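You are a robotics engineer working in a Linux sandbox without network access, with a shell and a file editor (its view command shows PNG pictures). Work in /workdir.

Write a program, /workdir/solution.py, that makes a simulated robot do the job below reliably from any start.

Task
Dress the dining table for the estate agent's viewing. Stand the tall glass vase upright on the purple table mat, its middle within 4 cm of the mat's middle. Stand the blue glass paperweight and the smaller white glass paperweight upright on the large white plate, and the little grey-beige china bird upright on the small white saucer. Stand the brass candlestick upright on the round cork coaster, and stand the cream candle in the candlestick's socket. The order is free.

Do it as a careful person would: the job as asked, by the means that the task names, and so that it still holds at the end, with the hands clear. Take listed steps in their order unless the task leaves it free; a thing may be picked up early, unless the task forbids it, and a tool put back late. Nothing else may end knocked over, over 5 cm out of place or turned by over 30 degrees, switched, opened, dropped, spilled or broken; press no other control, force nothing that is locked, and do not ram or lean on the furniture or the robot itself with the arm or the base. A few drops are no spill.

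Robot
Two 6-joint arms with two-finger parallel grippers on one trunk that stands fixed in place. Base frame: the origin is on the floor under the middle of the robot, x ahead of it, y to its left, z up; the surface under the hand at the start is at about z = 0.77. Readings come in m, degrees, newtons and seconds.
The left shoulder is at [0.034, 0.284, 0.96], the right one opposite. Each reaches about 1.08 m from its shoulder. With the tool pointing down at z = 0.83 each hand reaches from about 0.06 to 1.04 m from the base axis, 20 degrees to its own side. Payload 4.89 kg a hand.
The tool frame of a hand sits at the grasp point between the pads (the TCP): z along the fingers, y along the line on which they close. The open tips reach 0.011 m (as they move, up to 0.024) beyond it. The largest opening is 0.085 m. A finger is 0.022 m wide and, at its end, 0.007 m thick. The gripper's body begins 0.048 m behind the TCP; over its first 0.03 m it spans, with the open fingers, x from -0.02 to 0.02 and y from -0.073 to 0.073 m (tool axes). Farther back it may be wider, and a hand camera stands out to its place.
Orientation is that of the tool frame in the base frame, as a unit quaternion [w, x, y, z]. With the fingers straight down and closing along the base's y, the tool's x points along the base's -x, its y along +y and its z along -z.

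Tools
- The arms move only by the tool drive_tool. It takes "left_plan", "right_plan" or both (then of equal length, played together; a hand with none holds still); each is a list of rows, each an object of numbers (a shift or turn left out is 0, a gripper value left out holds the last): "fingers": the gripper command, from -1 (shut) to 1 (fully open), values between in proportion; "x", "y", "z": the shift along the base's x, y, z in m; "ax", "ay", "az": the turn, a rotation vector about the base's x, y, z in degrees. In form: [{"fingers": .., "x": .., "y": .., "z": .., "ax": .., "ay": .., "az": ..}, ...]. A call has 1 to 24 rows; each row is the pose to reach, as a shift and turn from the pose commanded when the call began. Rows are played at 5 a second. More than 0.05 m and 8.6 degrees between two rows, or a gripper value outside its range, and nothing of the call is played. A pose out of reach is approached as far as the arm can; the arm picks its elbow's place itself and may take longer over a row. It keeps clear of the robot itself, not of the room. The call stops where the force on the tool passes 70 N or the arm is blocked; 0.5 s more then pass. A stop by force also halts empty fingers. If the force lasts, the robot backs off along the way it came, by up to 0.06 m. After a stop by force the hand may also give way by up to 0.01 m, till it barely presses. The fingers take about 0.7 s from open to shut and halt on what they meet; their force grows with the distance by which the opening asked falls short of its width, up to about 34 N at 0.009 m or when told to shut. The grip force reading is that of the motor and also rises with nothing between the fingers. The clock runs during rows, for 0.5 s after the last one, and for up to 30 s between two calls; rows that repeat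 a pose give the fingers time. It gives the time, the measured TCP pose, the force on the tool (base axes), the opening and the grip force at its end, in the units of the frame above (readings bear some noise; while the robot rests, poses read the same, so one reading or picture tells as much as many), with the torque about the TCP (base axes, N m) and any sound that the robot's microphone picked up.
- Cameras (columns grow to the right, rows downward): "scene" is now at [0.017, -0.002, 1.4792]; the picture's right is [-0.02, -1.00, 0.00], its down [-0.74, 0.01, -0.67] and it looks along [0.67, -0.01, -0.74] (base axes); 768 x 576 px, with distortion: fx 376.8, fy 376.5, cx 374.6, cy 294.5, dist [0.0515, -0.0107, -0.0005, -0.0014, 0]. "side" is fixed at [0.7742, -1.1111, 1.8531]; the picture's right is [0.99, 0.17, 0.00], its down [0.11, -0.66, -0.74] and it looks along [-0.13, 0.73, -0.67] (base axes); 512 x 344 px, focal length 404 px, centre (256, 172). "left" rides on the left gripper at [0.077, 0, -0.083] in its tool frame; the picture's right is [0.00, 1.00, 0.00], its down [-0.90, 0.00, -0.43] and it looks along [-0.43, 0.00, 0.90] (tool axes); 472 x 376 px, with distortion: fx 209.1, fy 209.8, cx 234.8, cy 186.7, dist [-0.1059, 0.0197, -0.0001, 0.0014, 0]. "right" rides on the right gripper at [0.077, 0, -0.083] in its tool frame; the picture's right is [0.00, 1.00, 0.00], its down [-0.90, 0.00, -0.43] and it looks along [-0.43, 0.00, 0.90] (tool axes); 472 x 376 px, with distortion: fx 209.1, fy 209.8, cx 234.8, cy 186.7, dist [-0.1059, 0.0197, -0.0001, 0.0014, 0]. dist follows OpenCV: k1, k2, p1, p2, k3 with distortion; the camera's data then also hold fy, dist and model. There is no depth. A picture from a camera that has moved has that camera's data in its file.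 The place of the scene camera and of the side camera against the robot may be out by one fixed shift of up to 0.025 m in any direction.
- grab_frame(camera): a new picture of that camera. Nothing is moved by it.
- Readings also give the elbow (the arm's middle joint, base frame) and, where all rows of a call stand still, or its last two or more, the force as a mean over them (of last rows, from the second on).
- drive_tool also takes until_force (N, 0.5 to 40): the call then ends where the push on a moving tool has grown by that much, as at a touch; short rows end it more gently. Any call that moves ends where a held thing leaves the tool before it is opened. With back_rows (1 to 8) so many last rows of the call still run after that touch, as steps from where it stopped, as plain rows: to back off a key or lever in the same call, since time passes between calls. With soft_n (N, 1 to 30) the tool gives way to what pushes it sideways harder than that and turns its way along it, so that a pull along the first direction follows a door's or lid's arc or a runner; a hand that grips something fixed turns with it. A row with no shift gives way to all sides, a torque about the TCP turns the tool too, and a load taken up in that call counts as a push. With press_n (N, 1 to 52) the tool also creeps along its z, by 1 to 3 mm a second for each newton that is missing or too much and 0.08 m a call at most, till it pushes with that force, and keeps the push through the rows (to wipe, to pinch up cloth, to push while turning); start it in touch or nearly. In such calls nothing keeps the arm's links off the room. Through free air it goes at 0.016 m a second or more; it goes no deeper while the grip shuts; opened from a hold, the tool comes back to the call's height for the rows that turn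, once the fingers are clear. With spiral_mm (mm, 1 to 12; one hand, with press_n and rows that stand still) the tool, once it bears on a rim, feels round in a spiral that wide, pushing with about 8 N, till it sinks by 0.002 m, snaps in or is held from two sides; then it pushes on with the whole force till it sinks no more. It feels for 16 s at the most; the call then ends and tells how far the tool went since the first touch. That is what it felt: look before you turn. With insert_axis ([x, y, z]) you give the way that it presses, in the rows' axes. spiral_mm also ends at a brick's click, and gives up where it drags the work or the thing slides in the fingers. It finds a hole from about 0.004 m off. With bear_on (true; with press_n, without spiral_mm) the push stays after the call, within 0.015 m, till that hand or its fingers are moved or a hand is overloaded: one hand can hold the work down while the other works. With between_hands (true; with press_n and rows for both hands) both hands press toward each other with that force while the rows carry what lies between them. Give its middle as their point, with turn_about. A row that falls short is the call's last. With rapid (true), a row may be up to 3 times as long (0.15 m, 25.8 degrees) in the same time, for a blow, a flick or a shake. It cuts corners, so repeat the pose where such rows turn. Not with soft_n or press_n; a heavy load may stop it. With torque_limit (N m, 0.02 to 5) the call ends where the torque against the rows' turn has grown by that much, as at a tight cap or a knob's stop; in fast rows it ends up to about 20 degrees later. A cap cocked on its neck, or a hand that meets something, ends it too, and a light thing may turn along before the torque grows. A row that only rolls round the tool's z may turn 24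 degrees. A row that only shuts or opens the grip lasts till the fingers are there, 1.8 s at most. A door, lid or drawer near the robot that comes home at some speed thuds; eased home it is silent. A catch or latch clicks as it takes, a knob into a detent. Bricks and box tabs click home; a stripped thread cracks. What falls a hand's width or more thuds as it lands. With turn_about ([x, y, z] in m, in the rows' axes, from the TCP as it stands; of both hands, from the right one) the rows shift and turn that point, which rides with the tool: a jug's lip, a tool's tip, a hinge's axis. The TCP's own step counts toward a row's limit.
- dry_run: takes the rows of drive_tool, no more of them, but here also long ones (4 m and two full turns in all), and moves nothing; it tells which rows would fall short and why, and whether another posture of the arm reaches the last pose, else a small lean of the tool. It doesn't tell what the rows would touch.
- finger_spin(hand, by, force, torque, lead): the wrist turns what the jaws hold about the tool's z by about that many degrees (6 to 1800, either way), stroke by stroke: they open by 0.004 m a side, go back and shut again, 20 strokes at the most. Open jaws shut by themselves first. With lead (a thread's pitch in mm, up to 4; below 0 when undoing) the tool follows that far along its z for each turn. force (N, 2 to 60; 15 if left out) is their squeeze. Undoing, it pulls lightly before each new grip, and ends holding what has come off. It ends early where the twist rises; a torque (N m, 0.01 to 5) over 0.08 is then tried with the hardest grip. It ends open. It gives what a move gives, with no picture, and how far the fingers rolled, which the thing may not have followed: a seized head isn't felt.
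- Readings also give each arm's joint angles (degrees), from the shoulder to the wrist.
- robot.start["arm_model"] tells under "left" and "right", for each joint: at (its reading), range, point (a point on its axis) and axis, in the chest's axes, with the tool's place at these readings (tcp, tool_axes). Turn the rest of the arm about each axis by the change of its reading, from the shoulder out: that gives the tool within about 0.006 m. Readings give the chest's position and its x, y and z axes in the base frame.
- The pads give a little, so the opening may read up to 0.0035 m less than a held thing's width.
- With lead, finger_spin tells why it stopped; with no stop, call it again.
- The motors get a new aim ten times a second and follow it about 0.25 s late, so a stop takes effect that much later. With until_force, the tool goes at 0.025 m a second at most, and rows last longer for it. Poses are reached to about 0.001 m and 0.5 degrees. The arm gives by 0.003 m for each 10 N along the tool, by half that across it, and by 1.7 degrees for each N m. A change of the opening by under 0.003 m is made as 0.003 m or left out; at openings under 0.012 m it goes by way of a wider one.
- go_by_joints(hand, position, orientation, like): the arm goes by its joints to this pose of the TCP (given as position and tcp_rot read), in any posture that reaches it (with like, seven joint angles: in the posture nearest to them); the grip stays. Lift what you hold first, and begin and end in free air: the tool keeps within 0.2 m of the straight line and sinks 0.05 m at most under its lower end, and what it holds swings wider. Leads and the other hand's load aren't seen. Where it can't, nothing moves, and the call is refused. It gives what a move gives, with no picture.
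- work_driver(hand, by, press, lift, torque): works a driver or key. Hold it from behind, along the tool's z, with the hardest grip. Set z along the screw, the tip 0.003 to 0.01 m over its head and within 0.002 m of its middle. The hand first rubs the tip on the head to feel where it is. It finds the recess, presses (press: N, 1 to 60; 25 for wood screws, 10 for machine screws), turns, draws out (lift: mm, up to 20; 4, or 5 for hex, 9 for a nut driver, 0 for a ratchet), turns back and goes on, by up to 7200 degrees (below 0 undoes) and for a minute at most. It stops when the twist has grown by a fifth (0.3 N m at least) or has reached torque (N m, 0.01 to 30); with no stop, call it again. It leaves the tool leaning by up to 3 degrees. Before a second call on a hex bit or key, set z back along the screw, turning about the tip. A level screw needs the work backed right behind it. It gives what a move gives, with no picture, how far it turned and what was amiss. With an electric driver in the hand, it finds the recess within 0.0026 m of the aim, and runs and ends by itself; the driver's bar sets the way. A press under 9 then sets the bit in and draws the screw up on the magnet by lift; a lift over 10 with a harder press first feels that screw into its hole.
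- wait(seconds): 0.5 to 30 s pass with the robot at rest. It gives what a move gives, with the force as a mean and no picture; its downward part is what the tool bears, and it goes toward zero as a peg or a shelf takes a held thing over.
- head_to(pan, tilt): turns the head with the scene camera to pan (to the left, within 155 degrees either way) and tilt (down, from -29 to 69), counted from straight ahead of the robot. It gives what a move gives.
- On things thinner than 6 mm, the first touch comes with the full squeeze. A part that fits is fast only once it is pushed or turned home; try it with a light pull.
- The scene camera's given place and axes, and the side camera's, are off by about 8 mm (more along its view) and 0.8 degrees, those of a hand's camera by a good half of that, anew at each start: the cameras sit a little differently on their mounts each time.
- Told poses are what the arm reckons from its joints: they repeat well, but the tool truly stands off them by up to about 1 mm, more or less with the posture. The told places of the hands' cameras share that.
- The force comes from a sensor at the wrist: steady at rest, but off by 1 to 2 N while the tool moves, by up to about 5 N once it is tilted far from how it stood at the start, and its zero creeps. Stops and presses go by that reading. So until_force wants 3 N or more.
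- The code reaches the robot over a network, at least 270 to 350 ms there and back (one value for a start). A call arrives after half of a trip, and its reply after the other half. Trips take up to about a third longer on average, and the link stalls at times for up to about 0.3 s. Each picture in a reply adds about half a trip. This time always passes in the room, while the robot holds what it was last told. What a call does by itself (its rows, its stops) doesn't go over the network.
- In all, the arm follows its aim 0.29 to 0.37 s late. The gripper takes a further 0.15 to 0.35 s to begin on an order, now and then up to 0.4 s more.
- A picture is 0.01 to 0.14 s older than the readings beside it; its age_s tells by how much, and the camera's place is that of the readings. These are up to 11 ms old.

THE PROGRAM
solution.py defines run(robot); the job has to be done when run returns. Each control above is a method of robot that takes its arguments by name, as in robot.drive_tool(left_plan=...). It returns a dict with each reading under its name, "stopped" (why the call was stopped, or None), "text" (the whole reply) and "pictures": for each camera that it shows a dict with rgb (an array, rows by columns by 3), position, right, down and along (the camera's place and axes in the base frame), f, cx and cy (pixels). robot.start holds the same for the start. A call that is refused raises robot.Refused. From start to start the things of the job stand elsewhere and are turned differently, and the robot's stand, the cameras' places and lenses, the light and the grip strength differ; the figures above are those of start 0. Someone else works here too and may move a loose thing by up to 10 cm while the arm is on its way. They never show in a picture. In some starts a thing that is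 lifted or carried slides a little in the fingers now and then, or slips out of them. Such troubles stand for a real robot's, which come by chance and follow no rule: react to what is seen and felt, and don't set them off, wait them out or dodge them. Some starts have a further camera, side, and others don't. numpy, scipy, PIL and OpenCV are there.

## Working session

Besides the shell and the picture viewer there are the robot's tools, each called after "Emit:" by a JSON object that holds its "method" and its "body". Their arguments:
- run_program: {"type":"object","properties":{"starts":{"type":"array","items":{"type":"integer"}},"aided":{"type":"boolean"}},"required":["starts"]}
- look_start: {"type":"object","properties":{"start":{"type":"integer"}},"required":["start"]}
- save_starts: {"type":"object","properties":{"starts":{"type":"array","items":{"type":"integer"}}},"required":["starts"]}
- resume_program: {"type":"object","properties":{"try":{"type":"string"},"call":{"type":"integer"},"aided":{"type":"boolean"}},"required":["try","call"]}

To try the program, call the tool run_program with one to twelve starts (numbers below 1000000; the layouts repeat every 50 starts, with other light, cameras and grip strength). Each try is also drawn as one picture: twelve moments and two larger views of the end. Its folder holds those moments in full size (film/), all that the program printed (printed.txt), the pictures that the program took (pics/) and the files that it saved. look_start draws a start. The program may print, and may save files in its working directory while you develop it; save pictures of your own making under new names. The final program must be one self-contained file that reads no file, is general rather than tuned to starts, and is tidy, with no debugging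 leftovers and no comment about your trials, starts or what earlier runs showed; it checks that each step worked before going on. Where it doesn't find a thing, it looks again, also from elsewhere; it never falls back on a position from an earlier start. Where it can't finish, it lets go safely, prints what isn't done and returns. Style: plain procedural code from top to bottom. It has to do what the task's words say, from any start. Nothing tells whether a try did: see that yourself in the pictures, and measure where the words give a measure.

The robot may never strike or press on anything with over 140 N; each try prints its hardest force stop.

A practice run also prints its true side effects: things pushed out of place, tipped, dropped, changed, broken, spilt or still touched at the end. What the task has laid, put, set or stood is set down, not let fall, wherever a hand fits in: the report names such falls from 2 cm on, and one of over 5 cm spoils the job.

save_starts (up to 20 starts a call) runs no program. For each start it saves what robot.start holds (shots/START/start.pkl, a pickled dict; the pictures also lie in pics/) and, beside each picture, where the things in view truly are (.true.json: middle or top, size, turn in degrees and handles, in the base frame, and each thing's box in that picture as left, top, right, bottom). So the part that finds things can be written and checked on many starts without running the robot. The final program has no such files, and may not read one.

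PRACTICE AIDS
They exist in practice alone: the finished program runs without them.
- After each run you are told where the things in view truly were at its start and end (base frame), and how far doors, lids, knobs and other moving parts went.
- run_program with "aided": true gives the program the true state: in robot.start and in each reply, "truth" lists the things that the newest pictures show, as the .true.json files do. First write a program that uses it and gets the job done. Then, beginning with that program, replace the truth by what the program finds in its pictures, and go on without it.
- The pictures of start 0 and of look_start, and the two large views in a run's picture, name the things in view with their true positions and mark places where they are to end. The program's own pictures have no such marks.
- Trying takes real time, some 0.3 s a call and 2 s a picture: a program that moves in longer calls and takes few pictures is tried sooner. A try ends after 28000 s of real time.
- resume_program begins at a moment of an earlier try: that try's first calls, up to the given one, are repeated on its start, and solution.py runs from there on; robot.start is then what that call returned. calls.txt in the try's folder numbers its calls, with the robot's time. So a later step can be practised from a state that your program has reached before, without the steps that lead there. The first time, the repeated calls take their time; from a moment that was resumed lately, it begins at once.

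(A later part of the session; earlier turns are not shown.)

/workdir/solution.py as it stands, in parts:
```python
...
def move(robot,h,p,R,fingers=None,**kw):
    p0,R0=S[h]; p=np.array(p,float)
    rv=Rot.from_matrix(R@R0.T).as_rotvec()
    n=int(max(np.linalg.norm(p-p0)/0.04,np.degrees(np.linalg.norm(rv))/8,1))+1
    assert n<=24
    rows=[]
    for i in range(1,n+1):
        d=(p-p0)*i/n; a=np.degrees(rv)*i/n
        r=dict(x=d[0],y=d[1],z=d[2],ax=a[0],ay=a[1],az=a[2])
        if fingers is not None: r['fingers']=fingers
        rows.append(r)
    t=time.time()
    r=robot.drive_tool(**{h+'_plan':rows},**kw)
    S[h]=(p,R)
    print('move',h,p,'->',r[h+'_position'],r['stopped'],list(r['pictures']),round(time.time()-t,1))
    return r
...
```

View /workdir/viz/a0.png

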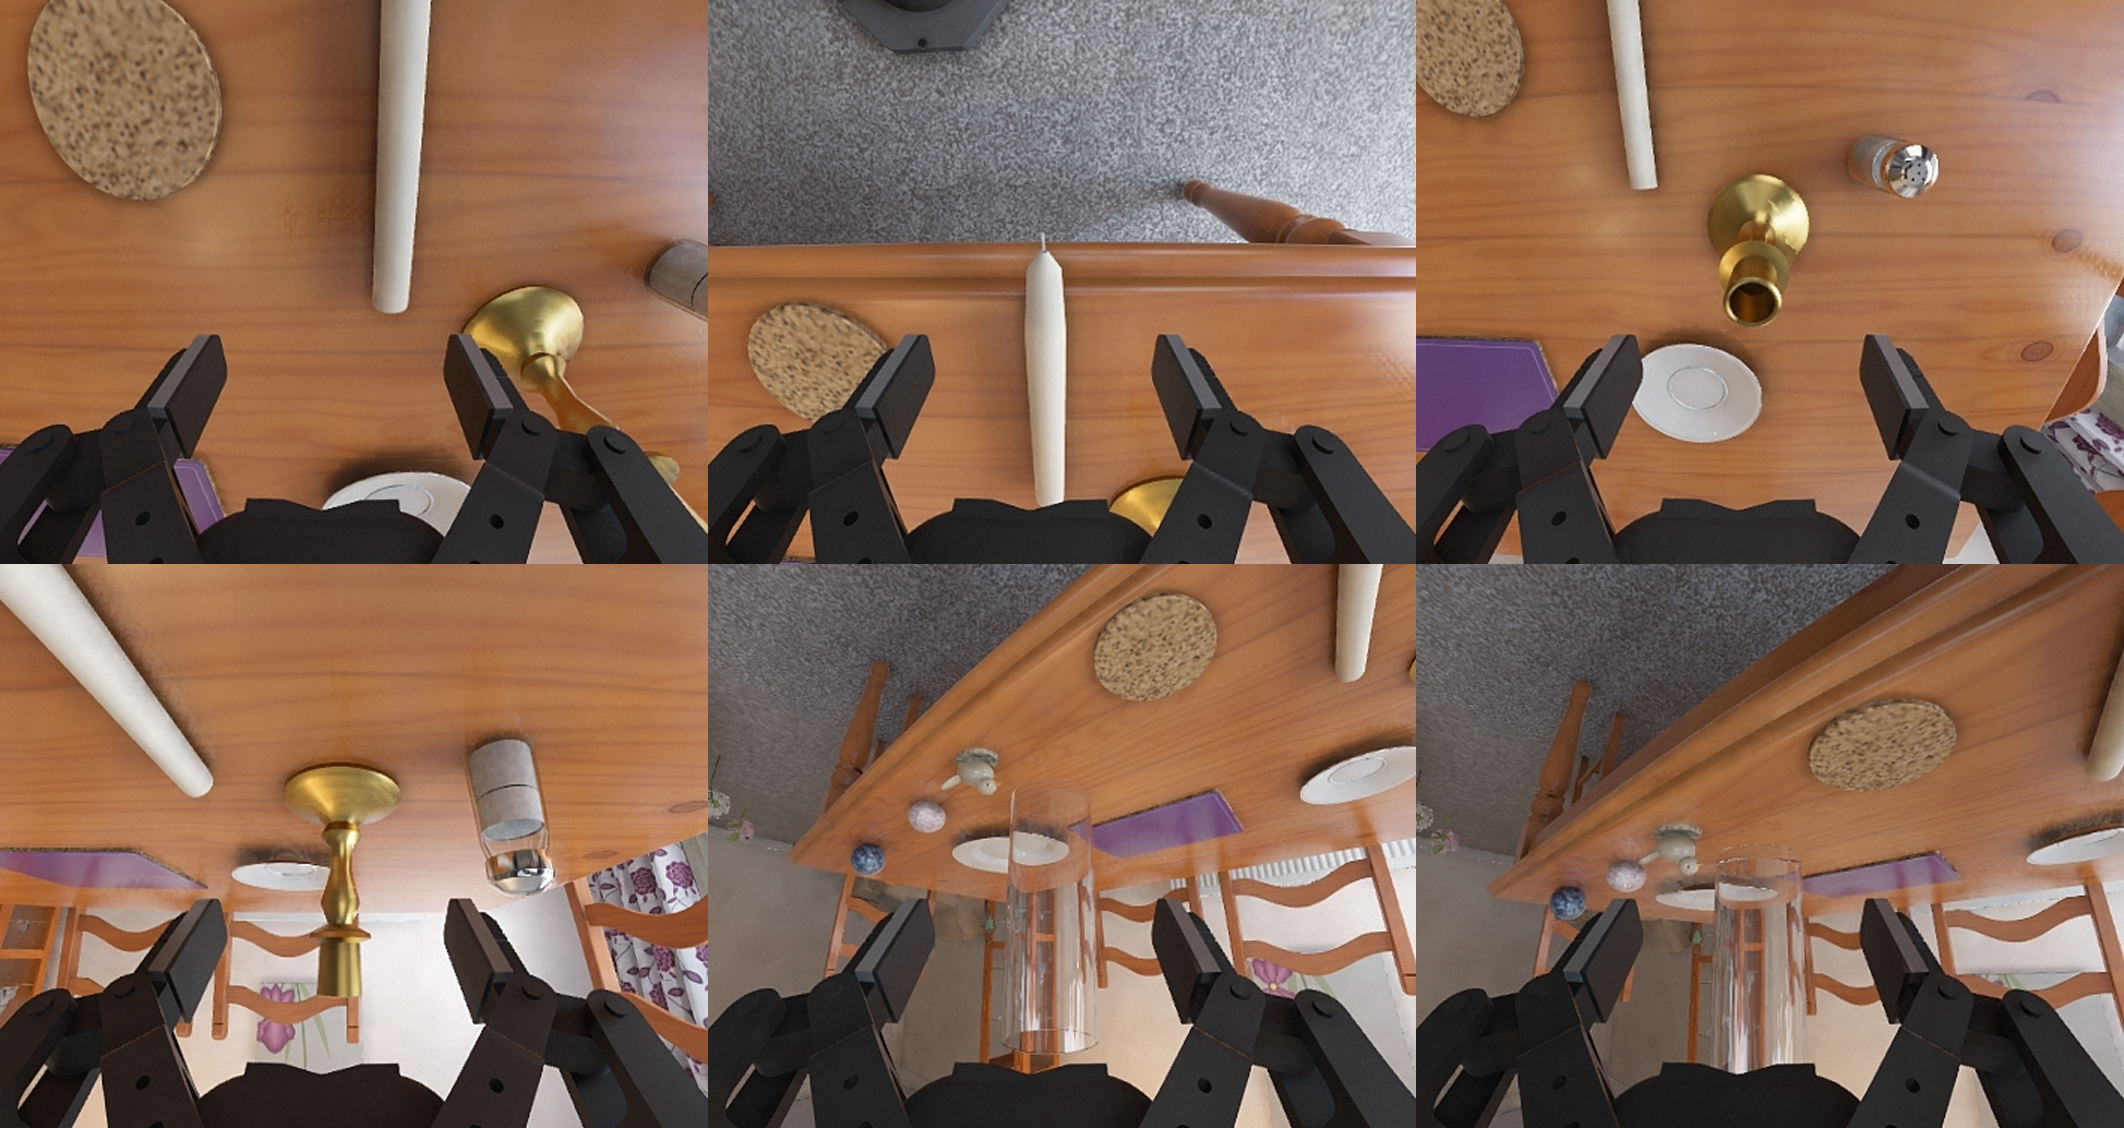

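View /workdir/viz/a1.png

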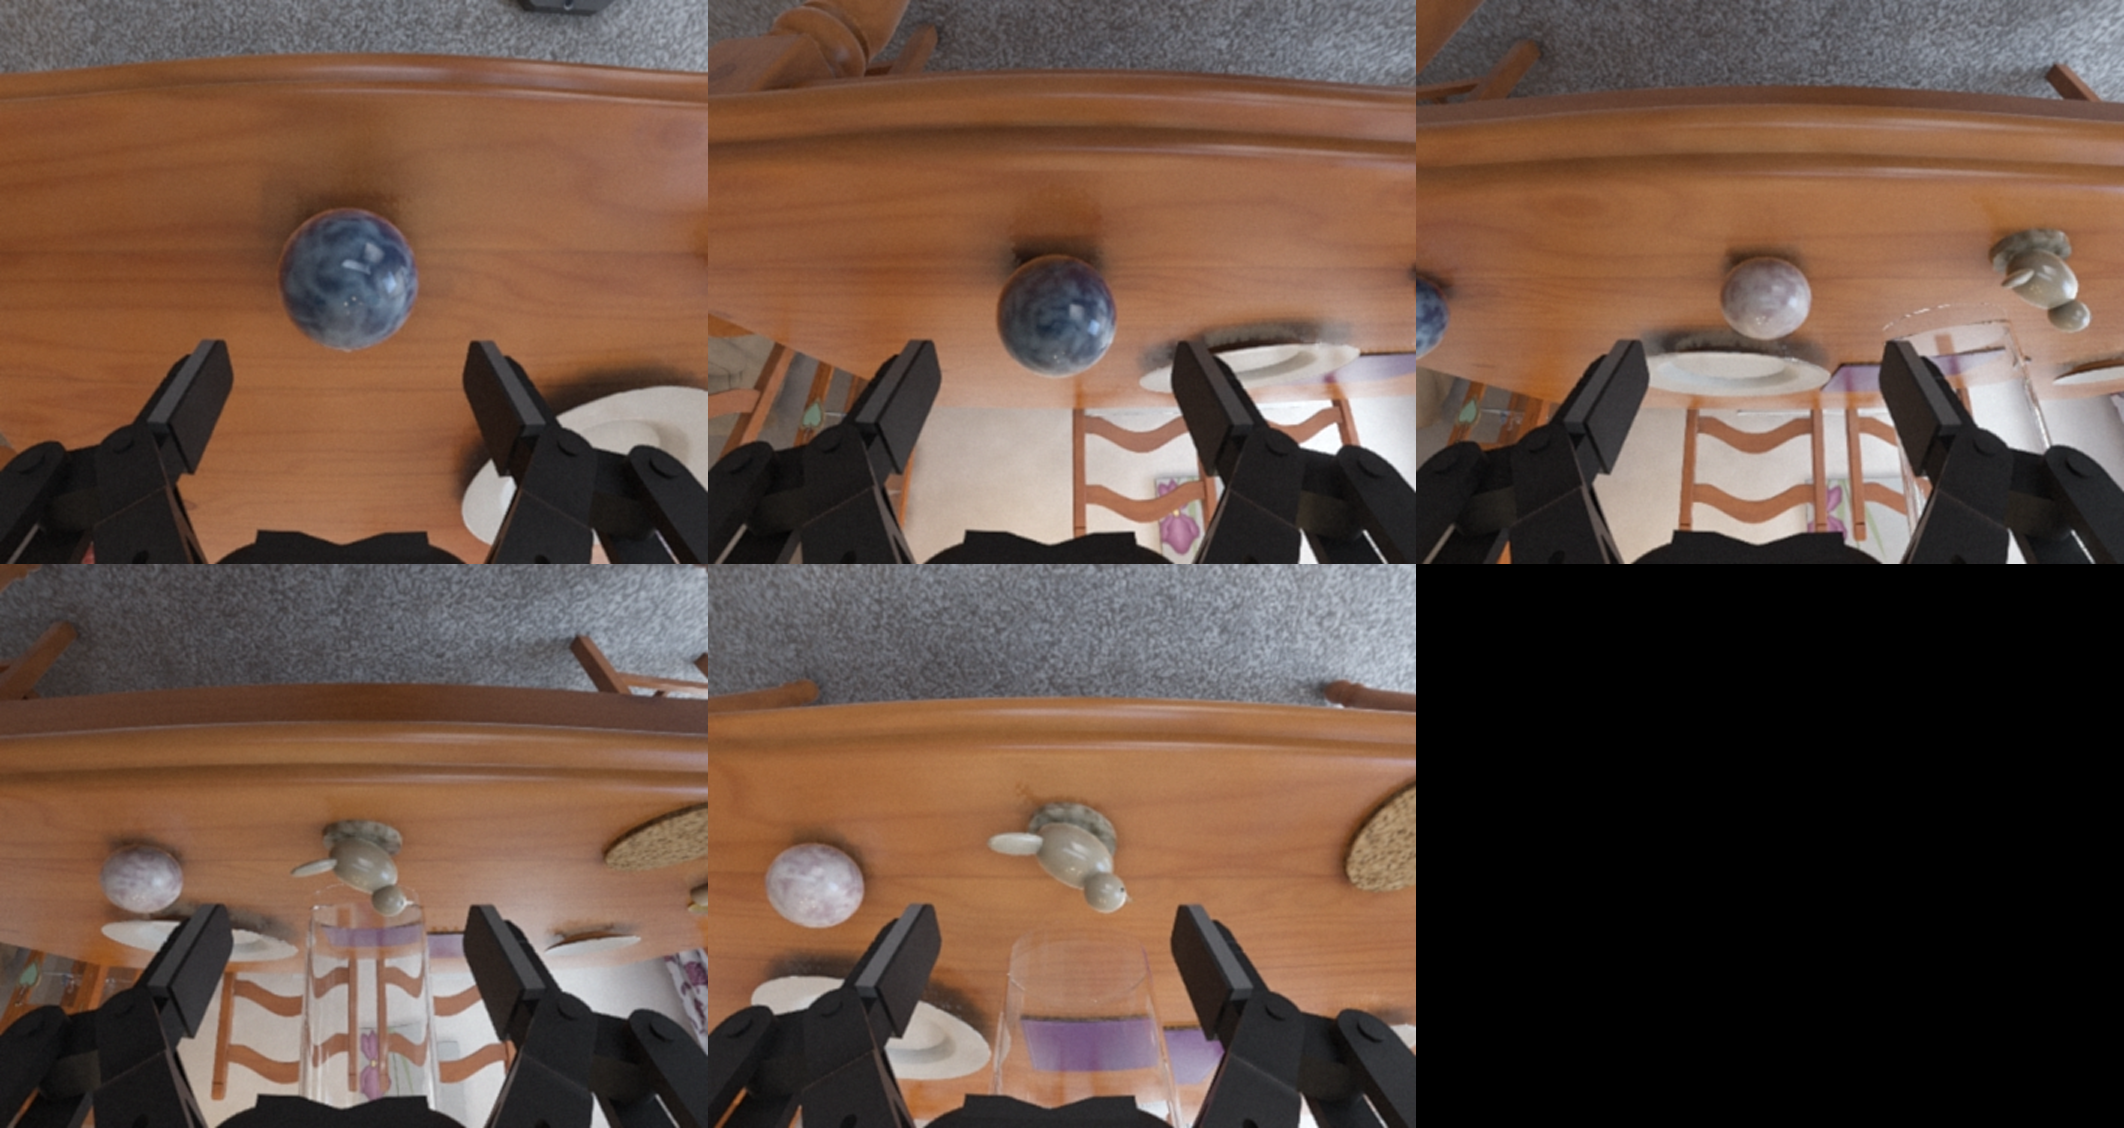

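View /workdir/runs/004_start0/film.png

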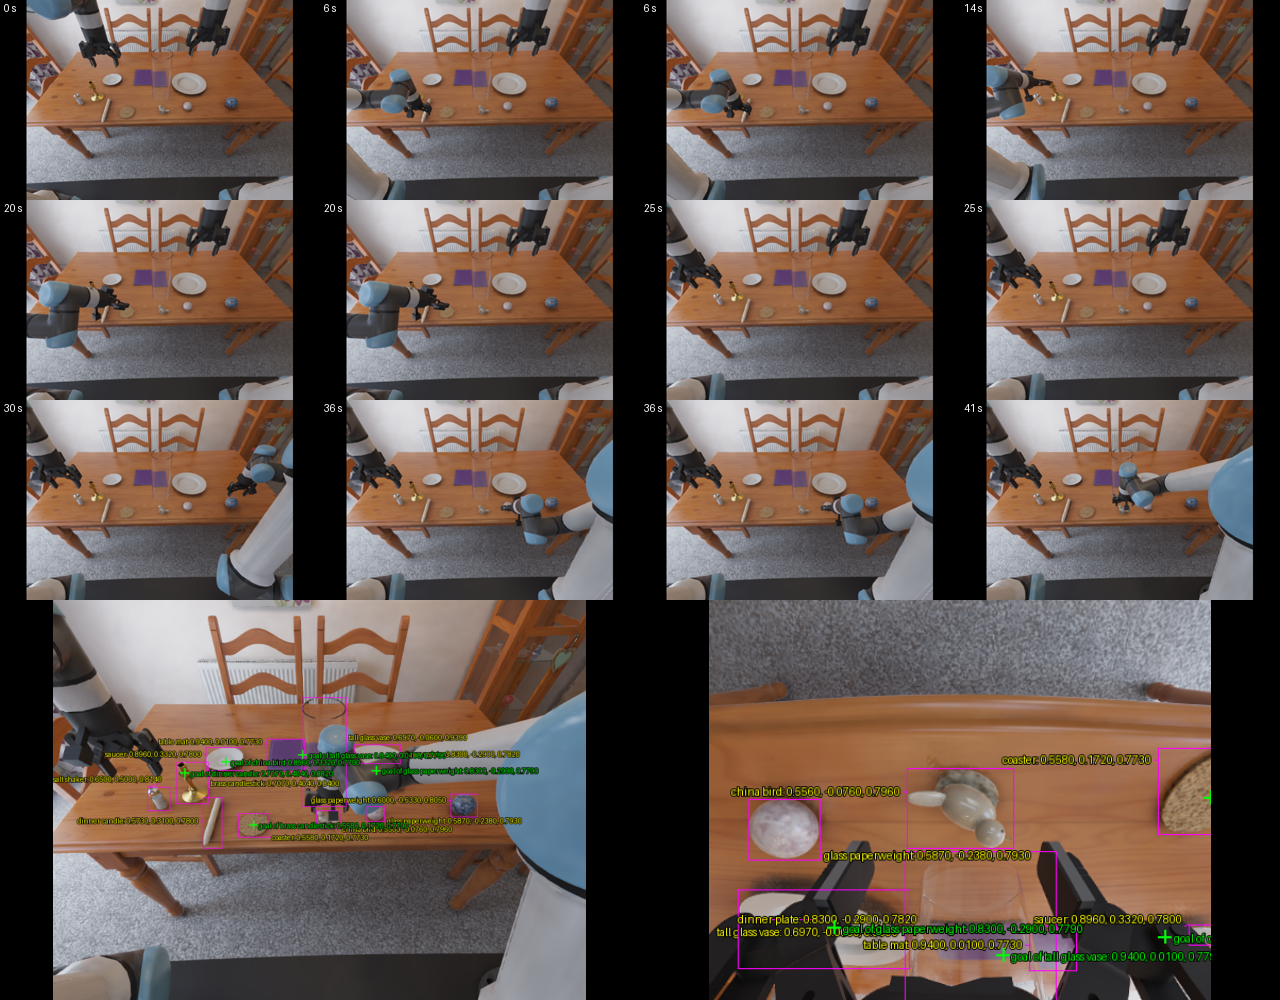

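```bash
cd /workdir; cat > dv.py <<'E'
import numpy as np, cv2, json, pickle, glob
from scipy.spatial.transform import Rotation as Rot
def load(png):
    c=json.load(open(png[:-4]+'.json'))
    for k in('position','right','down','along'): c[k]=np.array(c[k],float)
    c['rgb']=cv2.imread(png)[:,:,::-1].copy()
    if 'dist' in c: c['dist']=np.array(c['dist'],float)
    return c
def proj(c,P):
    P=np.asarray(P,float); d=P-c['position']
    x=d@c['right'];y=d@c['down'];z=d@c['along'];x=x/z;y=y/z
    k1,k2,p1,p2,k3=c.get('dist',np.zeros(5)); r=x*x+y*y; g=1+r*(k1+r*(k2+r*k3))
    return np.stack([c['cx']+c['f']*(x*g+2*p1*x*y+p2*(r+2*x*x)),c['cy']+c.get('fy',c['f'])*(y*g+p1*(r+2*y*y)+2*p2*x*y)],-1)
def rect(c,o,u,v,w,h,s):
    a,b=np.meshgrid(np.arange(w)*s,np.arange(h)*s)
    P=np.array(o)+a[...,None]*np.array(u)+b[...,None]*np.array(v)
    uv=proj(c,P).astype(np.float32)
    return cv2.remap(c['rgb'],uv[...,0],uv[...,1],cv2.INTER_CUBIC)[:,:,::-1].copy()
def side(c,p,w,h,s,z0=0.76):
    p=np.array([p[0],p[1],z0]); d=p-c['position']; d[2]=0; d/=np.linalg.norm(d)
    u=np.array([d[1],-d[0],0])
    im=rect(c,p-u*w*s/2+[0,0,h*s],u,[0,0,-1],w,h,s)
    return im
def grid(im,s,step=0.01,x0=0):
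    im=im.copy(); h,w=im.shape[:2]
    for k in np.arange(0,h*s,step):
        y=int(round(h-k/s)); cv2.line(im,(0,y),(12,y),(0,255,0),1); cv2.putText(im,f'{k*1000-10:.0f}',(14,y+4),0,0.35,(0,255,0))
    for k in np.arange(-20,20)*step:
        x=int(round(w/2+k/s)); cv2.line(im,(x,0),(x,10),(0,255,0),1)
    return im
E
python3 -c "
from dv import *
R='runs/004_start0/pics/'
a=grid(side(load(R+'013_left.png'),[.707,.404],440,660,.00025),.00025)
b=grid(side(load(R+'019_left.png'),[.697,-.06],300,660,.00055),.00055,0.02)
b2=grid(side(load(R+'017_left.png'),[.697,-.06],300,660,.00055),.00055,0.02)
c=grid(side(load(R+'032_right.png'),[.556,-.076],440,330,.00025),.00025)
d=grid(side(load(R+'030_right.png'),[.587,-.238],440,330,.00025),.00025)
cv2.imwrite('viz/a.png',np.hstack([a,b,b2,np.vstack([c,d])]))
a=rect(load(R+'006_left.png'),[.46,.29,.7805],[1,0,0],[0,1,0],1100,200,.0002)
b=rect(load(R+'003_left.png'),[.46,.29,.7805],[1,0,0],[0,1,0],1100,200,.0002)
c=rect(load(R+'009_left.png'),[.707-.03,.404-.03,.909],[1,0,0],[0,1,0],400,400,.00015)
d=rect(load(R+'034_right.png'),[.556-.05,-.076-.05,.80],[1,0,0],[0,1,0],400,400,.00025)
cv2.imwrite('viz/b.png',np.hstack([np.vstack([a,b]),c,d]))
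"

```

```text
(no output)
```

View /workdir/viz/a.png

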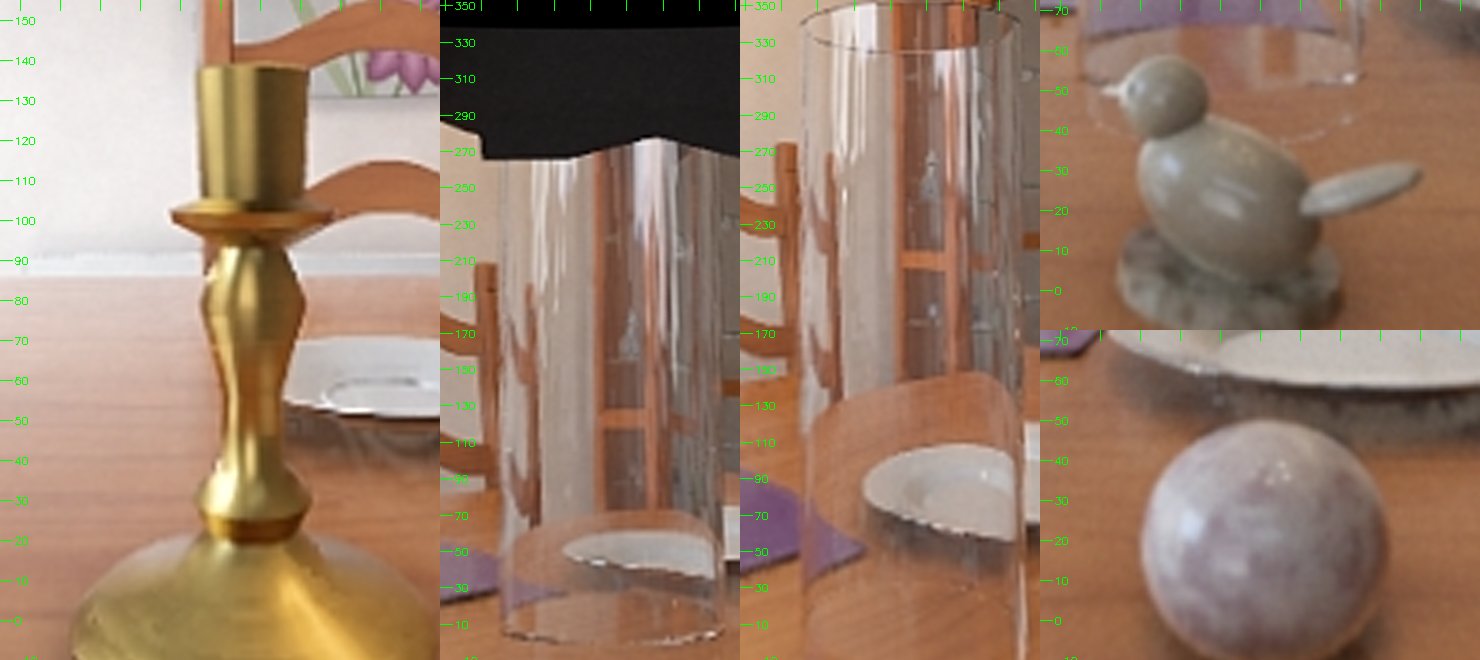

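View /workdir/viz/b.png

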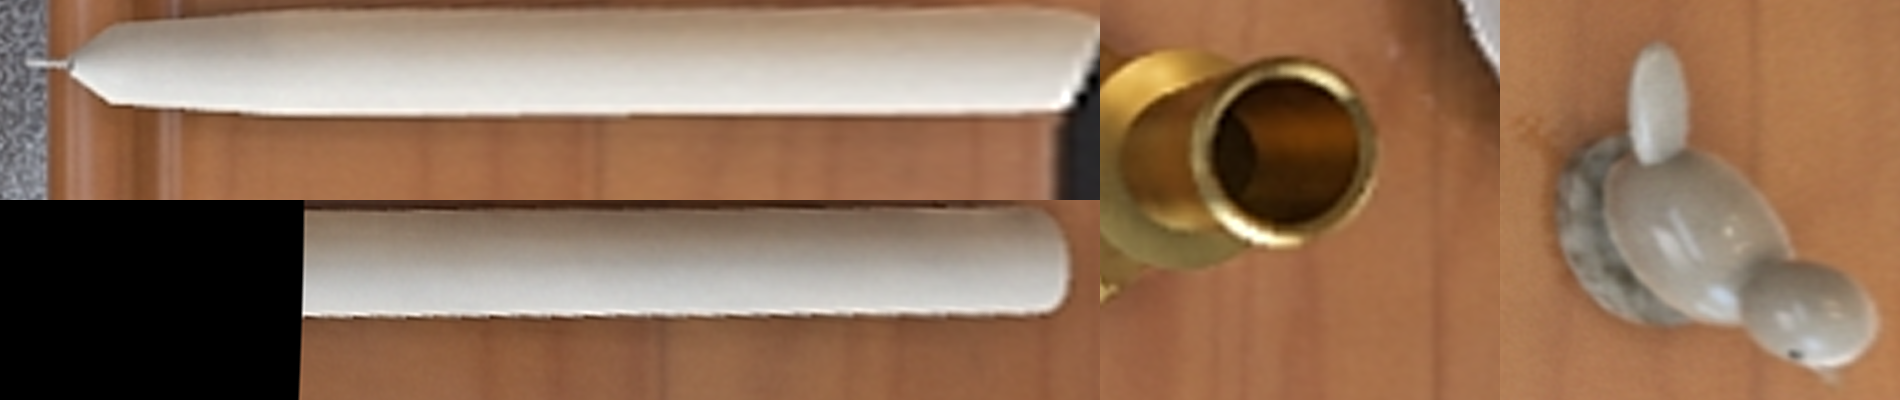

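```bash
cd /workdir; mkdir -p src; cat > src/kin.py <<'E'
import numpy as np
from scipy.spatial.transform import Rotation as Rot
SIDE={'left':1,'right':-1}
UP=np.array([0,0,1.])
def quat(q): return Rot.from_quat([q[1],q[2],q[3],q[0]]).as_matrix()
DOWN=np.diag([-1.,1,-1])
def ori(yaw=0,tilt=0,roll=0):
    return Rot.from_euler('ZY',[yaw,-tilt],degrees=True).as_matrix()@DOWN@Rot.from_euler('z',roll,degrees=True).as_matrix()
def arm(hand,p,R):
    s=SIDE[hand]; base=np.array([0.06,0.42*s,0.96]); p=np.asarray(p,float)
    z=R[:,2]; w3=p-0.242*z; d=w3-base; rho=np.hypot(d[0],d[1])
    psi=np.arctan2(d[1],d[0])+s*np.arcsin(min(1,0.134/rho))
    r=np.array([np.cos(psi),np.sin(psi),0]); n=np.cross(UP,r)
    a=np.cross(z,n); a/=np.linalg.norm(a)
    w2=w3-0.1*a; u=(w2-base)@r; v=w2[2]-base[2]; D=np.hypot(u,v)
    e=np.arccos(np.clip((D*D-.425**2-.392**2)/(2*.425*.392),-1,1))
    j2=np.arctan2(u,v)-np.arctan2(.392*np.sin(e),.425+.392*np.cos(e))
    j5=np.arctan2(a[2],a@r)+j2+e
    j6=np.arccos(-s*z@n)
    j7=s*np.arctan2(R[:,1]@a*-1,-R[:,0]@a)
    return np.degrees([-s*psi,j2,e,j5,j6,j7]),D,w2
E
python3 -c "
import sys;sys.path.insert(0,'src')
from kin import *
import pickle
np.set_printoptions(precision=1,suppress=True)
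for s in (0,3,16,25):
    d=pickle.load(open(f'shots/{s}/start.pkl','rb'))
    for h in SIDE: print(arm(h,d[h+'_position'],quat(d[h+'_tcp_rot']))[0],d[h+'_joint angles'])
for tilt in (30,45,60,75):
  for yaw in (0,-15,-30):
    for side in (1,-1):
      c=np.array([.99,-.04,1.09]); p=c+side*.06*np.array([-np.sin(np.radians(yaw)),np.cos(np.radians(yaw)),0])
      j,D,w2=arm('left',p,ori(yaw,tilt)); print(tilt,yaw,side,j,round(D,3))
"
cat > src/exp.py <<'E'
import time,pickle
S={}
def call(robot,name,**kw):
    r=getattr(robot,name)(**kw); S.update({k:v for k,v in r.items() if k not in('pictures','text')}); S['text']=r['text']; return r
def pose(h): return np.array(S[h+'_position']),quat(S[h+'_tcp_rot'])
def rows(h,p,R,n):
    p0,R0=pose(h); rv=np.degrees(Rot.from_matrix(R@R0.T).as_rotvec())
    return [dict(zip(('x','y','z','ax','ay','az'),map(float,np.r_[p-p0,rv]*i/n))) for i in range(1,n+1)]
def move(robot,h,p,R=None,fingers=None,step=0.04,**kw):
    p0,R0=pose(h); p=np.array(p,float); R=R0 if R is None else R
    n=int(max(np.linalg.norm(p-p0)/step,np.degrees(Rot.from_matrix(R@R0.T).magnitude())/8))+1
    if n>24:
        move(robot,h,(p+p0)/2,Rot.from_rotvec(Rot.from_matrix(R@R0.T).as_rotvec()/2).as_matrix()@R0,fingers,step,**kw)
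        return move(robot,h,p,R,fingers,step,**kw)
    rr=rows(h,p,R,n)
    if fingers is not None:
        for r in rr: r['fingers']=fingers
    r=call(robot,'drive_tool',**{h+'_plan':rr},**kw); show(h,'move',p); return r
def show(h,tag,p=None):
    print(S['time_s'],tag,h,None if p is None else np.round(p,4),'->',S[h+'_position'],'F',S[h+'_contact_force'],'M',S[h+'_moment'],'w',S[h+'_gripper_width'],S[h+'_gripper_force'],S[h+'_joint angles'],S['stopped'] or '',[l for l in S['text'].split('\n') if not l.startswith(('left','right','chest','head','time'))])
def grip(robot,h,f,n=1):
    r=call(robot,'drive_tool',**{h+'_plan':[dict(fingers=f)]*n}); show(h,'grip'); return r
def opening(w): return w/0.085*2-1
def truth(r):
    T={}
    for t in r['truth']:
        n=t['name']
        if n=='glass paperweight': n='blue' if t['size'][0]>0.07 else 'white'
        T[n.split()[-1]]=dict(t,p=np.array(t.get('centre',t.get('top'))))
    return T
def snap(robot,cam,*names):
    r=robot.grab_frame(camera=cam); T=truth(r)
    print('snap',cam,r.get('taken'),[(n,T[n]['p'],T[n]['yaw'],T[n].get('tilt'),T[n].get('foot_top_z')) for n in names if n in T]); return T
E
cat > e1.py <<'E'
def run(robot):
    S.update(robot.start); T=truth(robot.start)
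    v=T['vase']['p']; m=T['mat']['p']; h='left'
    move(robot,'right',[0.35,-0.5,1.15],ori())
    yaw=-15; R=ori(yaw,50); n=R[:,1]
    p=np.array([v[0],v[1],1.108-0.012])+0.0595*n
    move(robot,h,p-0.08*R[:,2]+[0,0,0.03],R,fingers=opening(0.04))
    snap(robot,h,'vase')
    move(robot,h,p,R,step=0.02)
    snap(robot,h,'vase')
    grip(robot,h,-1)
    snap(robot,'scene','vase')
    move(robot,h,p+[0,0,0.02],R,step=0.005)
    call(robot,'wait',seconds=1.0); show(h,'wait')
    snap(robot,'scene','vase')
    q=np.array([m[0],m[1],p[2]+0.02])+0.0595*n
    move(robot,h,q,R,step=0.02)
    snap(robot,'scene','vase')
    move(robot,h,q-[0,0,0.03],R,step=0.003,until_force=5)
    call(robot,'wait',seconds=1.0); show(h,'wait')
    snap(robot,'scene','vase')
    grip(robot,h,opening(0.04))
    move(robot,h,q-0.08*R[:,2]+[0,0,0.03],R,step=0.02)
    snap(robot,'scene','vase')
E
cat src/kin.py src/exp.py e1.py > solution.py
```

```text
[10.8  1.  87.5 88.5 90.  10.7] [10.8, 1.0, 0.0, 87.5, 88.6, 90.0, 10.8]
[ 8.7 -0.5 81.9 81.5 90.   8.7] [8.7, -0.5, 0.0, 81.9, 81.4, 90.1, 8.7]
[11.8  2.1 84.1 86.2 90.  11.8] [11.8, 2.1, 0.0, 84.1, 86.2, 90.0, 11.7]
[-4.9  9.3 81.  90.3 90.  -4.9] [-4.9, 9.3, 0.0, 81.0, 90.3, 90.0, -4.8]
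[20.7 -1.9 85.7 83.8 90.  20.7] [20.7, -1.9, 0.0, 85.8, 83.8, 90.0, 20.7]
[-5.4  9.8 82.1 91.8 90.  -5.4] [-5.4, 9.7, 0.0, 82.2, 91.9, 90.0, -5.4]
[-13.2   1.4  91.4  92.9  90.  -13.4] [-13.2, 1.4, 0.0, 91.3, 92.8, 90.0, -13.4]
[13.3 11.9 79.9 91.8 90.  13.4] [13.3, 11.9, 0.0, 79.9, 91.9, 90.0, 13.4]
30 0 1 [17.8 70.1  0.  98.9 98.8 15.5] 0.856
30 0 -1 [ 24.7  71.3   0.   98.9 102.1  21.7] 0.912
30 -15 1 [ 15.6  70.4   0.  100.4  90.3   0.5] 0.861
30 -15 -1 [ 23.1  70.9   0.  100.7  94.1   7.1] 0.887
30 -30 1 [ 13.8  70.6   0.   99.6  82.  -14.1] 0.876
30 -30 -1 [ 21.2  70.5   0.  100.2  85.6  -7.7] 0.868
45 0 1 [ 18.8  65.5  16.3 125.2 103.2  13.5] 0.809
45 0 -1 [ 26.   74.3   0.  116.3 108.1  19.1] 0.868
45 -15 1 [ 15.7  66.6  14.4 126.   90.5   0.5] 0.811
45 -15 -1 [ 23.6  74.    0.  118.7  96.1   6.1] 0.837
45 -30 1 [ 12.8  73.6   0.  117.3  78.  -12.3] 0.824
45 -30 -1 [ 20.6  70.9   5.6 121.1  83.4  -6.6] 0.816
60 0 1 [ 19.7  60.8  35.3 154.6 107.   10.1] 0.779
60 0 -1 [ 27.1  78.5   0.  135.6 113.3  14.4] 0.841
60 -15 1 [ 15.7  60.5  36.  156.5  90.6   0.3] 0.777
60 -15 -1 [ 24.   69.   19.2 147.9  97.8   4.5] 0.806
60 -30 1 [ 12.1  63.8  29.4 152.   74.5  -9.2] 0.79
60 -30 -1 [ 20.2  61.7  33.7 155.   81.5  -4.9] 0.782
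75 0 1 [ 20.3  64.1  39.  177.2 109.6   5.5] 0.77
75 0 -1 [ 27.9  83.3   0.  156.5 116.9   7.8] 0.835
75 -15 1 [ 15.7  63.2  40.9 179.1  90.7   0.2] 0.765
75 -15 -1 [ 24.3  70.4  26.4 171.6  98.9   2.4] 0.795
75 -30 1 [ 11.5  66.1  35.  175.3  72.2  -4.9] 0.779
75 -30 -1 [ 19.9  64.1  39.  177.9  80.3  -2.6] 0.77
```

Emit:
{"method": "run_program", "body": {"starts": [0], "aided": true}}

```text
start 0: the program ran to its end; ended at 28 s after 18 calls; force stops 0; side effects: table mat was pushed out of place; picture: runs/005_start0/film.png
truly, at the start (base frame, m): tall glass vase middle [0.697, -0.06, 0.939], turned -88.0 degrees; table mat middle [0.94, 0.01, 0.773], turned -90.0 degrees; glass paperweight middle [0.6, -0.533, 0.805], turned 105.0 degrees; dinner plate middle [0.83, -0.29, 0.782], turned -90.0 degrees; glass paperweight middle [0.587, -0.238, 0.793], turned -16.0 degrees; china bird middle [0.556, -0.076, 0.796], turned 65.0 degrees; saucer middle [0.896, 0.332, 0.78], turned 0.0 degrees; brass candlestick middle [0.707, 0.404, 0.84], turned 97.0 degrees; coaster middle [0.558, 0.172, 0.773], turned 108.0 degrees; dinner candle middle [0.573, 0.31, 0.78], turned -90.0 degrees; left candlestick's socket top [0.707, 0.404, 0.882], turned 97.0 degrees
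truly, at the end (base frame, m): tall glass vase middle [0.878, 0.035, 0.939], turned -100.0 degrees; table mat middle [1.044, 0.036, 0.773], turned -95.0 degrees; glass paperweight middle [0.6, -0.533, 0.805], turned 105.0 degrees; dinner plate middle [0.83, -0.29, 0.782], turned -90.0 degrees; glass paperweight middle [0.587, -0.238, 0.793], turned -16.0 degrees; china bird middle [0.556, -0.076, 0.796], turned 65.0 degrees; saucer middle [0.896, 0.332, 0.78], turned 0.0 degrees; brass candlestick middle [0.707, 0.404, 0.84], turned 97.0 degrees; coaster middle [0.558, 0.172, 0.773], turned 108.0 degrees; dinner candle middle [0.573, 0.31, 0.78], turned -90.0 degrees; left candlestick's socket top [0.707, 0.404, 0.882], turned 97.0 degrees
, 89.8, -42.0]  []
5.1 move left [0.6532 0.0133 1.1774] -> [0.6527, 0.0134, 1.1767] F [1.2, -3.6, -0.5] M [0.37, 0.0, 0.33] w 0.04 0.1 [26.8, 12.5, 0.0, 95.0, 156.8, 99.2, 7.9]  []
snap left  [('vase', array([ 0.697, -0.06 ,  0.939]), -88.0, 0, [0.77, 1.108])]
7.9 move left [ 0.7124 -0.0025  1.096 ] -> [0.7129, -0.0022, 1.0965] F [1.8, -3.9, 0.0] M [0.4, 0.11, 0.37] w 0.04 0.1 [25.4, 23.8, 0.0, 92.3, 165.6, 97.6, 6.5]  []
snap left  [('vase', array([ 0.697, -0.06 ,  0.939]), -88.0, 0, [0.77, 1.108])]
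10.2 grip left None -> [0.7124, -0.0031, 1.0976] F [1.7, -6.7, 1.8] M [0.32, 0.26, 0.38] w 0.0108 34.1 [25.4, 23.8, 0.0, 92.1, 165.3, 97.6, 6.8]  []
snap scene  [('vase', array([ 0.695, -0.057,  0.94 ]), -91.0, 1, [0.77, 1.11])]
12.5 move left [ 0.7124 -0.0025  1.116 ] -> [0.7139, -0.0022, 1.1097] F [1.3, -3.8, -17.9] M [0.97, 0.04, 0.33] w 0.0112 34.0 [25.9, 23.3, 0.0, 90.7, 163.1, 99.3, 6.2]  []
14.4 wait left None -> [0.7145, -0.0023, 1.1103] F [1.3, -3.4, -17.8] M [0.97, 0.05, 0.3] w 0.0112 33.9 [25.9, 23.3, 0.0, 90.6, 163.1, 99.3, 6.1]  []
snap scene  [('vase', array([ 0.713, -0.042,  0.945]), -88.0, 7, [0.767, 1.124])]
18.5 move left [0.9554 0.0675 1.116 ] -> [0.9544, 0.0679, 1.1174] F [-1.1, -5.4, -11.8] M [0.8, -0.06, 0.38] w 0.0076 34.1 [13.0, 47.2, 0.0, 50.7, 148.3, 88.1, -1.3]  []
snap scene  [('vase', array([0.91 , 0.02 , 0.947]), -93.0, 12, [0.767, 1.127])]
20.9 move left [0.9554 0.0675 1.086 ] -> [0.9537, 0.0681, 1.117] F [0.1, -3.7, -0.7] M [0.57, 0.02, 0.3] w 0.0076 33.9 [13.0, 47.1, 0.0, 50.9, 148.5, 88.1, -1.4] stopped in row 5 (left hand): the force on the tool changed by as much as was asked; the commanded pose now lies on the row's line, as far along as the tool got ["stopped in row 5 (left hand): the force on the tool changed by as much as was asked; the commanded pose now lies on the row's line, as far along as the tool got"]
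22.7 wait left None -> [0.9541, 0.0678, 1.117] F [0.7, -2.8, -0.3] M [0.71, -0.13, 0.24] w 0.0076 33.6 [13.1, 47.3, 0.0, 50.6, 148.2, 88.4, -1.2]  []
snap scene  [('vase', array([0.91 , 0.02 , 0.947]), -92.0, 12, [0.767, 1.127])]
24.8 grip left None -> [0.9534, 0.0683, 1.1181] F [-0.4, -3.4, 1.2] M [0.33, -0.01, 0.28] w 0.0405 0.6 [12.8, 47.0, 0.0, 51.1, 148.7, 87.5, -0.5]  []
26.9 move left [0.8962 0.0833 1.1974] -> [0.8968, 0.0833, 1.1957] F [2.0, -4.1, -1.2] M [0.41, 0.0, 0.37] w 0.04 0.0 [13.0, 36.2, 0.0, 57.8, 143.6, 88.6, -1.2]  []
snap scene  [('vase', array([0.878, 0.035, 0.939]), -100.0, 0, [0.77, 1.108])]
```

```bash
cd /workdir; cat >> src/exp.py <<'E'
def move2(robot,G,fingers=None,step=0.04,dry=False,**kw):
    n=1
    for h,(p,R) in G.items():
        p0,R0=pose(h)
        n=max(n,int(max(np.linalg.norm(p-p0)/step,np.degrees(Rot.from_matrix(R@R0.T).magnitude())/8))+1)
    n=min(n,24)
    plans={h+'_plan':rows(h,p,R,n) for h,(p,R) in G.items()}
    if fingers is not None:
        for rr in plans.values():
            for r in rr: r['fingers']=fingers
    if dry:
        r=robot.dry_run(**plans); print('dry',r); return r
    r=call(robot,'drive_tool',**plans,**kw)
    for h in G: show(h,'move2',G[h][0])
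    return r
def grip2(robot,f):
    r=call(robot,'drive_tool',left_plan=[dict(fingers=f)],right_plan=[dict(fingers=f)]); show('left','grip');show('right','grip'); return r
E
cat > e1.py <<'E'
def run(robot):
    S.update(robot.start); T=truth(robot.start)
    v=T['vase']['p']; m=T['mat']['p']
    def G(c,dz=0,back=0,al=15,be=80,tilt=58):
        out={}
        for h,s in SIDE.items():
            R=ori(-s*al,tilt); b=np.radians(be*s)
            out[h]=(np.array([c[0]+0.0555*np.cos(b),c[1]+0.0555*np.sin(b),1.108-0.008+dz])-back*R[:,2],R)
        return out
    move2(robot,{h:(np.array([0.5,0.2*s,1.2]),pose(h)[1]) for h,s in SIDE.items()},fingers=opening(0.03))
    for al,be in((0,90),(5,88),(10,85),(15,80),(20,75)):
        print(al,be); move2(robot,G(v,0.05,0.03,al,be),dry=True)
    move2(robot,G(v,0.05,0.03))
    snap(robot,'left','vase')
    move2(robot,G(v),step=0.01)
    snap(robot,'left','vase')
    grip2(robot,-1)
    snap(robot,'scene','vase')
    move2(robot,G(v,0.025),step=0.005)
    snap(robot,'scene','vase')
    move2(robot,G(m,0.025),step=0.015)
    snap(robot,'scene','vase')
    move2(robot,G(m,-0.005),step=0.003,until_force=7)
    snap(robot,'scene','vase')
    grip2(robot,opening(0.03))
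    move2(robot,G(m,0.05,0.03),step=0.02)
    snap(robot,'scene','vase')
E
cat src/kin.py src/exp.py e1.py > solution.py
```

```text
(no output)
```

Emit:
{"method": "run_program", "body": {"starts": [1], "aided": true}}

```text
start 1: the program ran to its end; ended at 26 s after 21 calls; force stops 0; side effects: none; picture: runs/006_start1/film.png
truly, at the start (base frame, m): tall glass vase middle [0.768, -0.009, 0.939], turned 25.0 degrees; table mat middle [0.99, -0.04, 0.773], turned -90.0 degrees; glass paperweight middle [0.724, -0.57, 0.805], turned -2.0 degrees; dinner plate middle [0.88, -0.34, 0.782], turned -90.0 degrees; glass paperweight middle [0.626, -0.414, 0.793], turned 122.0 degrees; china bird middle [0.595, -0.092, 0.796], turned 144.0 degrees; saucer middle [0.932, 0.356, 0.78], turned 171.0 degrees; brass candlestick middle [0.838, 0.184, 0.84], turned -89.0 degrees; coaster middle [0.603, 0.052, 0.773], turned 106.0 degrees; dinner candle middle [0.623, 0.26, 0.78], turned -90.0 degrees; left candlestick's socket top [0.838, 0.184, 0.882], turned -89.0 degrees
truly, at the end (base frame, m): tall glass vase middle [1.014, -0.03, 0.945], turned 32.0 degrees; table mat middle [0.99, -0.04, 0.773], turned -90.0 degrees; glass paperweight middle [0.724, -0.57, 0.805], turned -2.0 degrees; dinner plate middle [0.88, -0.34, 0.782], turned -90.0 degrees; glass paperweight middle [0.626, -0.414, 0.793], turned 122.0 degrees; china bird middle [0.595, -0.092, 0.796], turned 144.0 degrees; saucer middle [0.932, 0.356, 0.78], turned 171.0 degrees; brass candlestick middle [0.838, 0.184, 0.84], turned -89.0 degrees; coaster middle [0.603, 0.052, 0.773], turned 106.0 degrees; dinner candle middle [0.623, 0.26, 0.78], turned -90.0 degrees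; left candlestick's socket top [0.838, 0.184, 0.882], turned -89.0 degrees
, 0.0, 89.4, 174.2, 94.0, 1.4]  []
14.1 move2 right [ 0.7776 -0.0637  1.125 ] -> [0.7772, -0.064, 1.1179] F [-7.4, 3.2, -5.3] M [-0.3, -0.01, 0.08] w 0.0077 39.9 [17.1, 25.7, 0.0, 91.9, 175.6, 91.2, 0.3]  []
snap scene  [('vase', array([ 0.78 , -0.006,  0.948]), 27.0, 5, [0.773, 1.123])]
18.6 move2 left [0.9996 0.0147 1.125 ] -> [1.0001, 0.0163, 1.1223] F [10.4, -4.3, -6.4] M [0.84, 0.78, 0.6] w 0.0096 40.5 [15.8, 59.0, 0.0, 32.4, 149.0, 90.4, 0.7]  []
18.6 move2 right [ 0.9996 -0.0947  1.125 ] -> [0.9981, -0.0937, 1.1246] F [-12.8, 1.8, -4.8] M [-0.4, -0.13, 0.78] w 0.0077 39.9 [10.3, 52.0, 0.0, 45.9, 156.0, 85.2, -3.4]  []
snap scene  [('vase', array([ 1.002, -0.036,  0.955]), 27.0, 5, [0.779, 1.13])]
21.2 move2 left [0.9996 0.0147 1.095 ] -> [1.0001, 0.0164, 1.117] F [3.4, 0.1, 5.7] M [0.54, 0.66, -0.18] w 0.0096 39.9 [16.0, 59.2, 0.0, 32.9, 149.6, 91.1, 0.0] stopped in row 6 (right hand): the force on the tool changed by as much as was asked; the commanded pose now lies on the row's line, as far along as the tool got ["stopped in row 6 (right hand): the force on the tool changed by as much as was asked; the commanded pose now lies on the row's line, as far along as the tool got"]
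21.2 move2 right [ 0.9996 -0.0947  1.095 ] -> [0.9981, -0.0934, 1.1192] F [-2.6, -0.3, 3.4] M [-0.19, -0.24, 0.32] w 0.0077 39.9 [10.3, 52.3, 0.0, 46.5, 157.2, 85.4, -3.9] stopped in row 6 (right hand): the force on the tool changed by as much as was asked; the commanded pose now lies on the row's line, as far along as the tool got ["stopped in row 6 (right hand): the force on the tool changed by as much as was asked; the commanded pose now lies on the row's line, as far along as the tool got"]
snap scene  [('vase', array([ 1.002, -0.036,  0.949]), 27.0, 5, [0.774, 1.124])]
23.3 grip left None -> [0.9997, 0.0164, 1.1167] F [0.9, 2.4, 2.3] M [0.01, 0.4, -0.03] w 0.0304 1.4 [15.9, 59.1, 0.0, 33.2, 149.8, 90.8, 0.8]  []
23.3 grip right None -> [0.9982, -0.0935, 1.1193] F [-1.6, -1.5, 2.2] M [0.1, -0.02, 0.15] w 0.0304 0.2 [10.3, 52.3, 0.0, 46.6, 157.4, 85.6, -3.1]  []
25.0 move2 left [0.9751 0.0212 1.1659] -> [0.975, 0.0203, 1.167] F [-0.1, 0.2, 4.3] M [0.08, 0.49, -0.01] w 0.0301 0.1 [16.1, 53.1, 0.0, 37.7, 148.9, 90.9, 0.8]  []
25.0 move2 right [ 0.9751 -0.1012  1.1659] -> [0.9743, -0.1016, 1.1659] F [-3.0, -2.1, 2.0] M [0.1, -0.03, 0.15] w 0.0304 0.0 [10.2, 46.7, 0.0, 49.5, 154.1, 85.7, -2.7]  []
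snap scene  [('vase', array([ 1.014, -0.03 ,  0.945]), 32.0, 0, [0.776, 1.114])]
```

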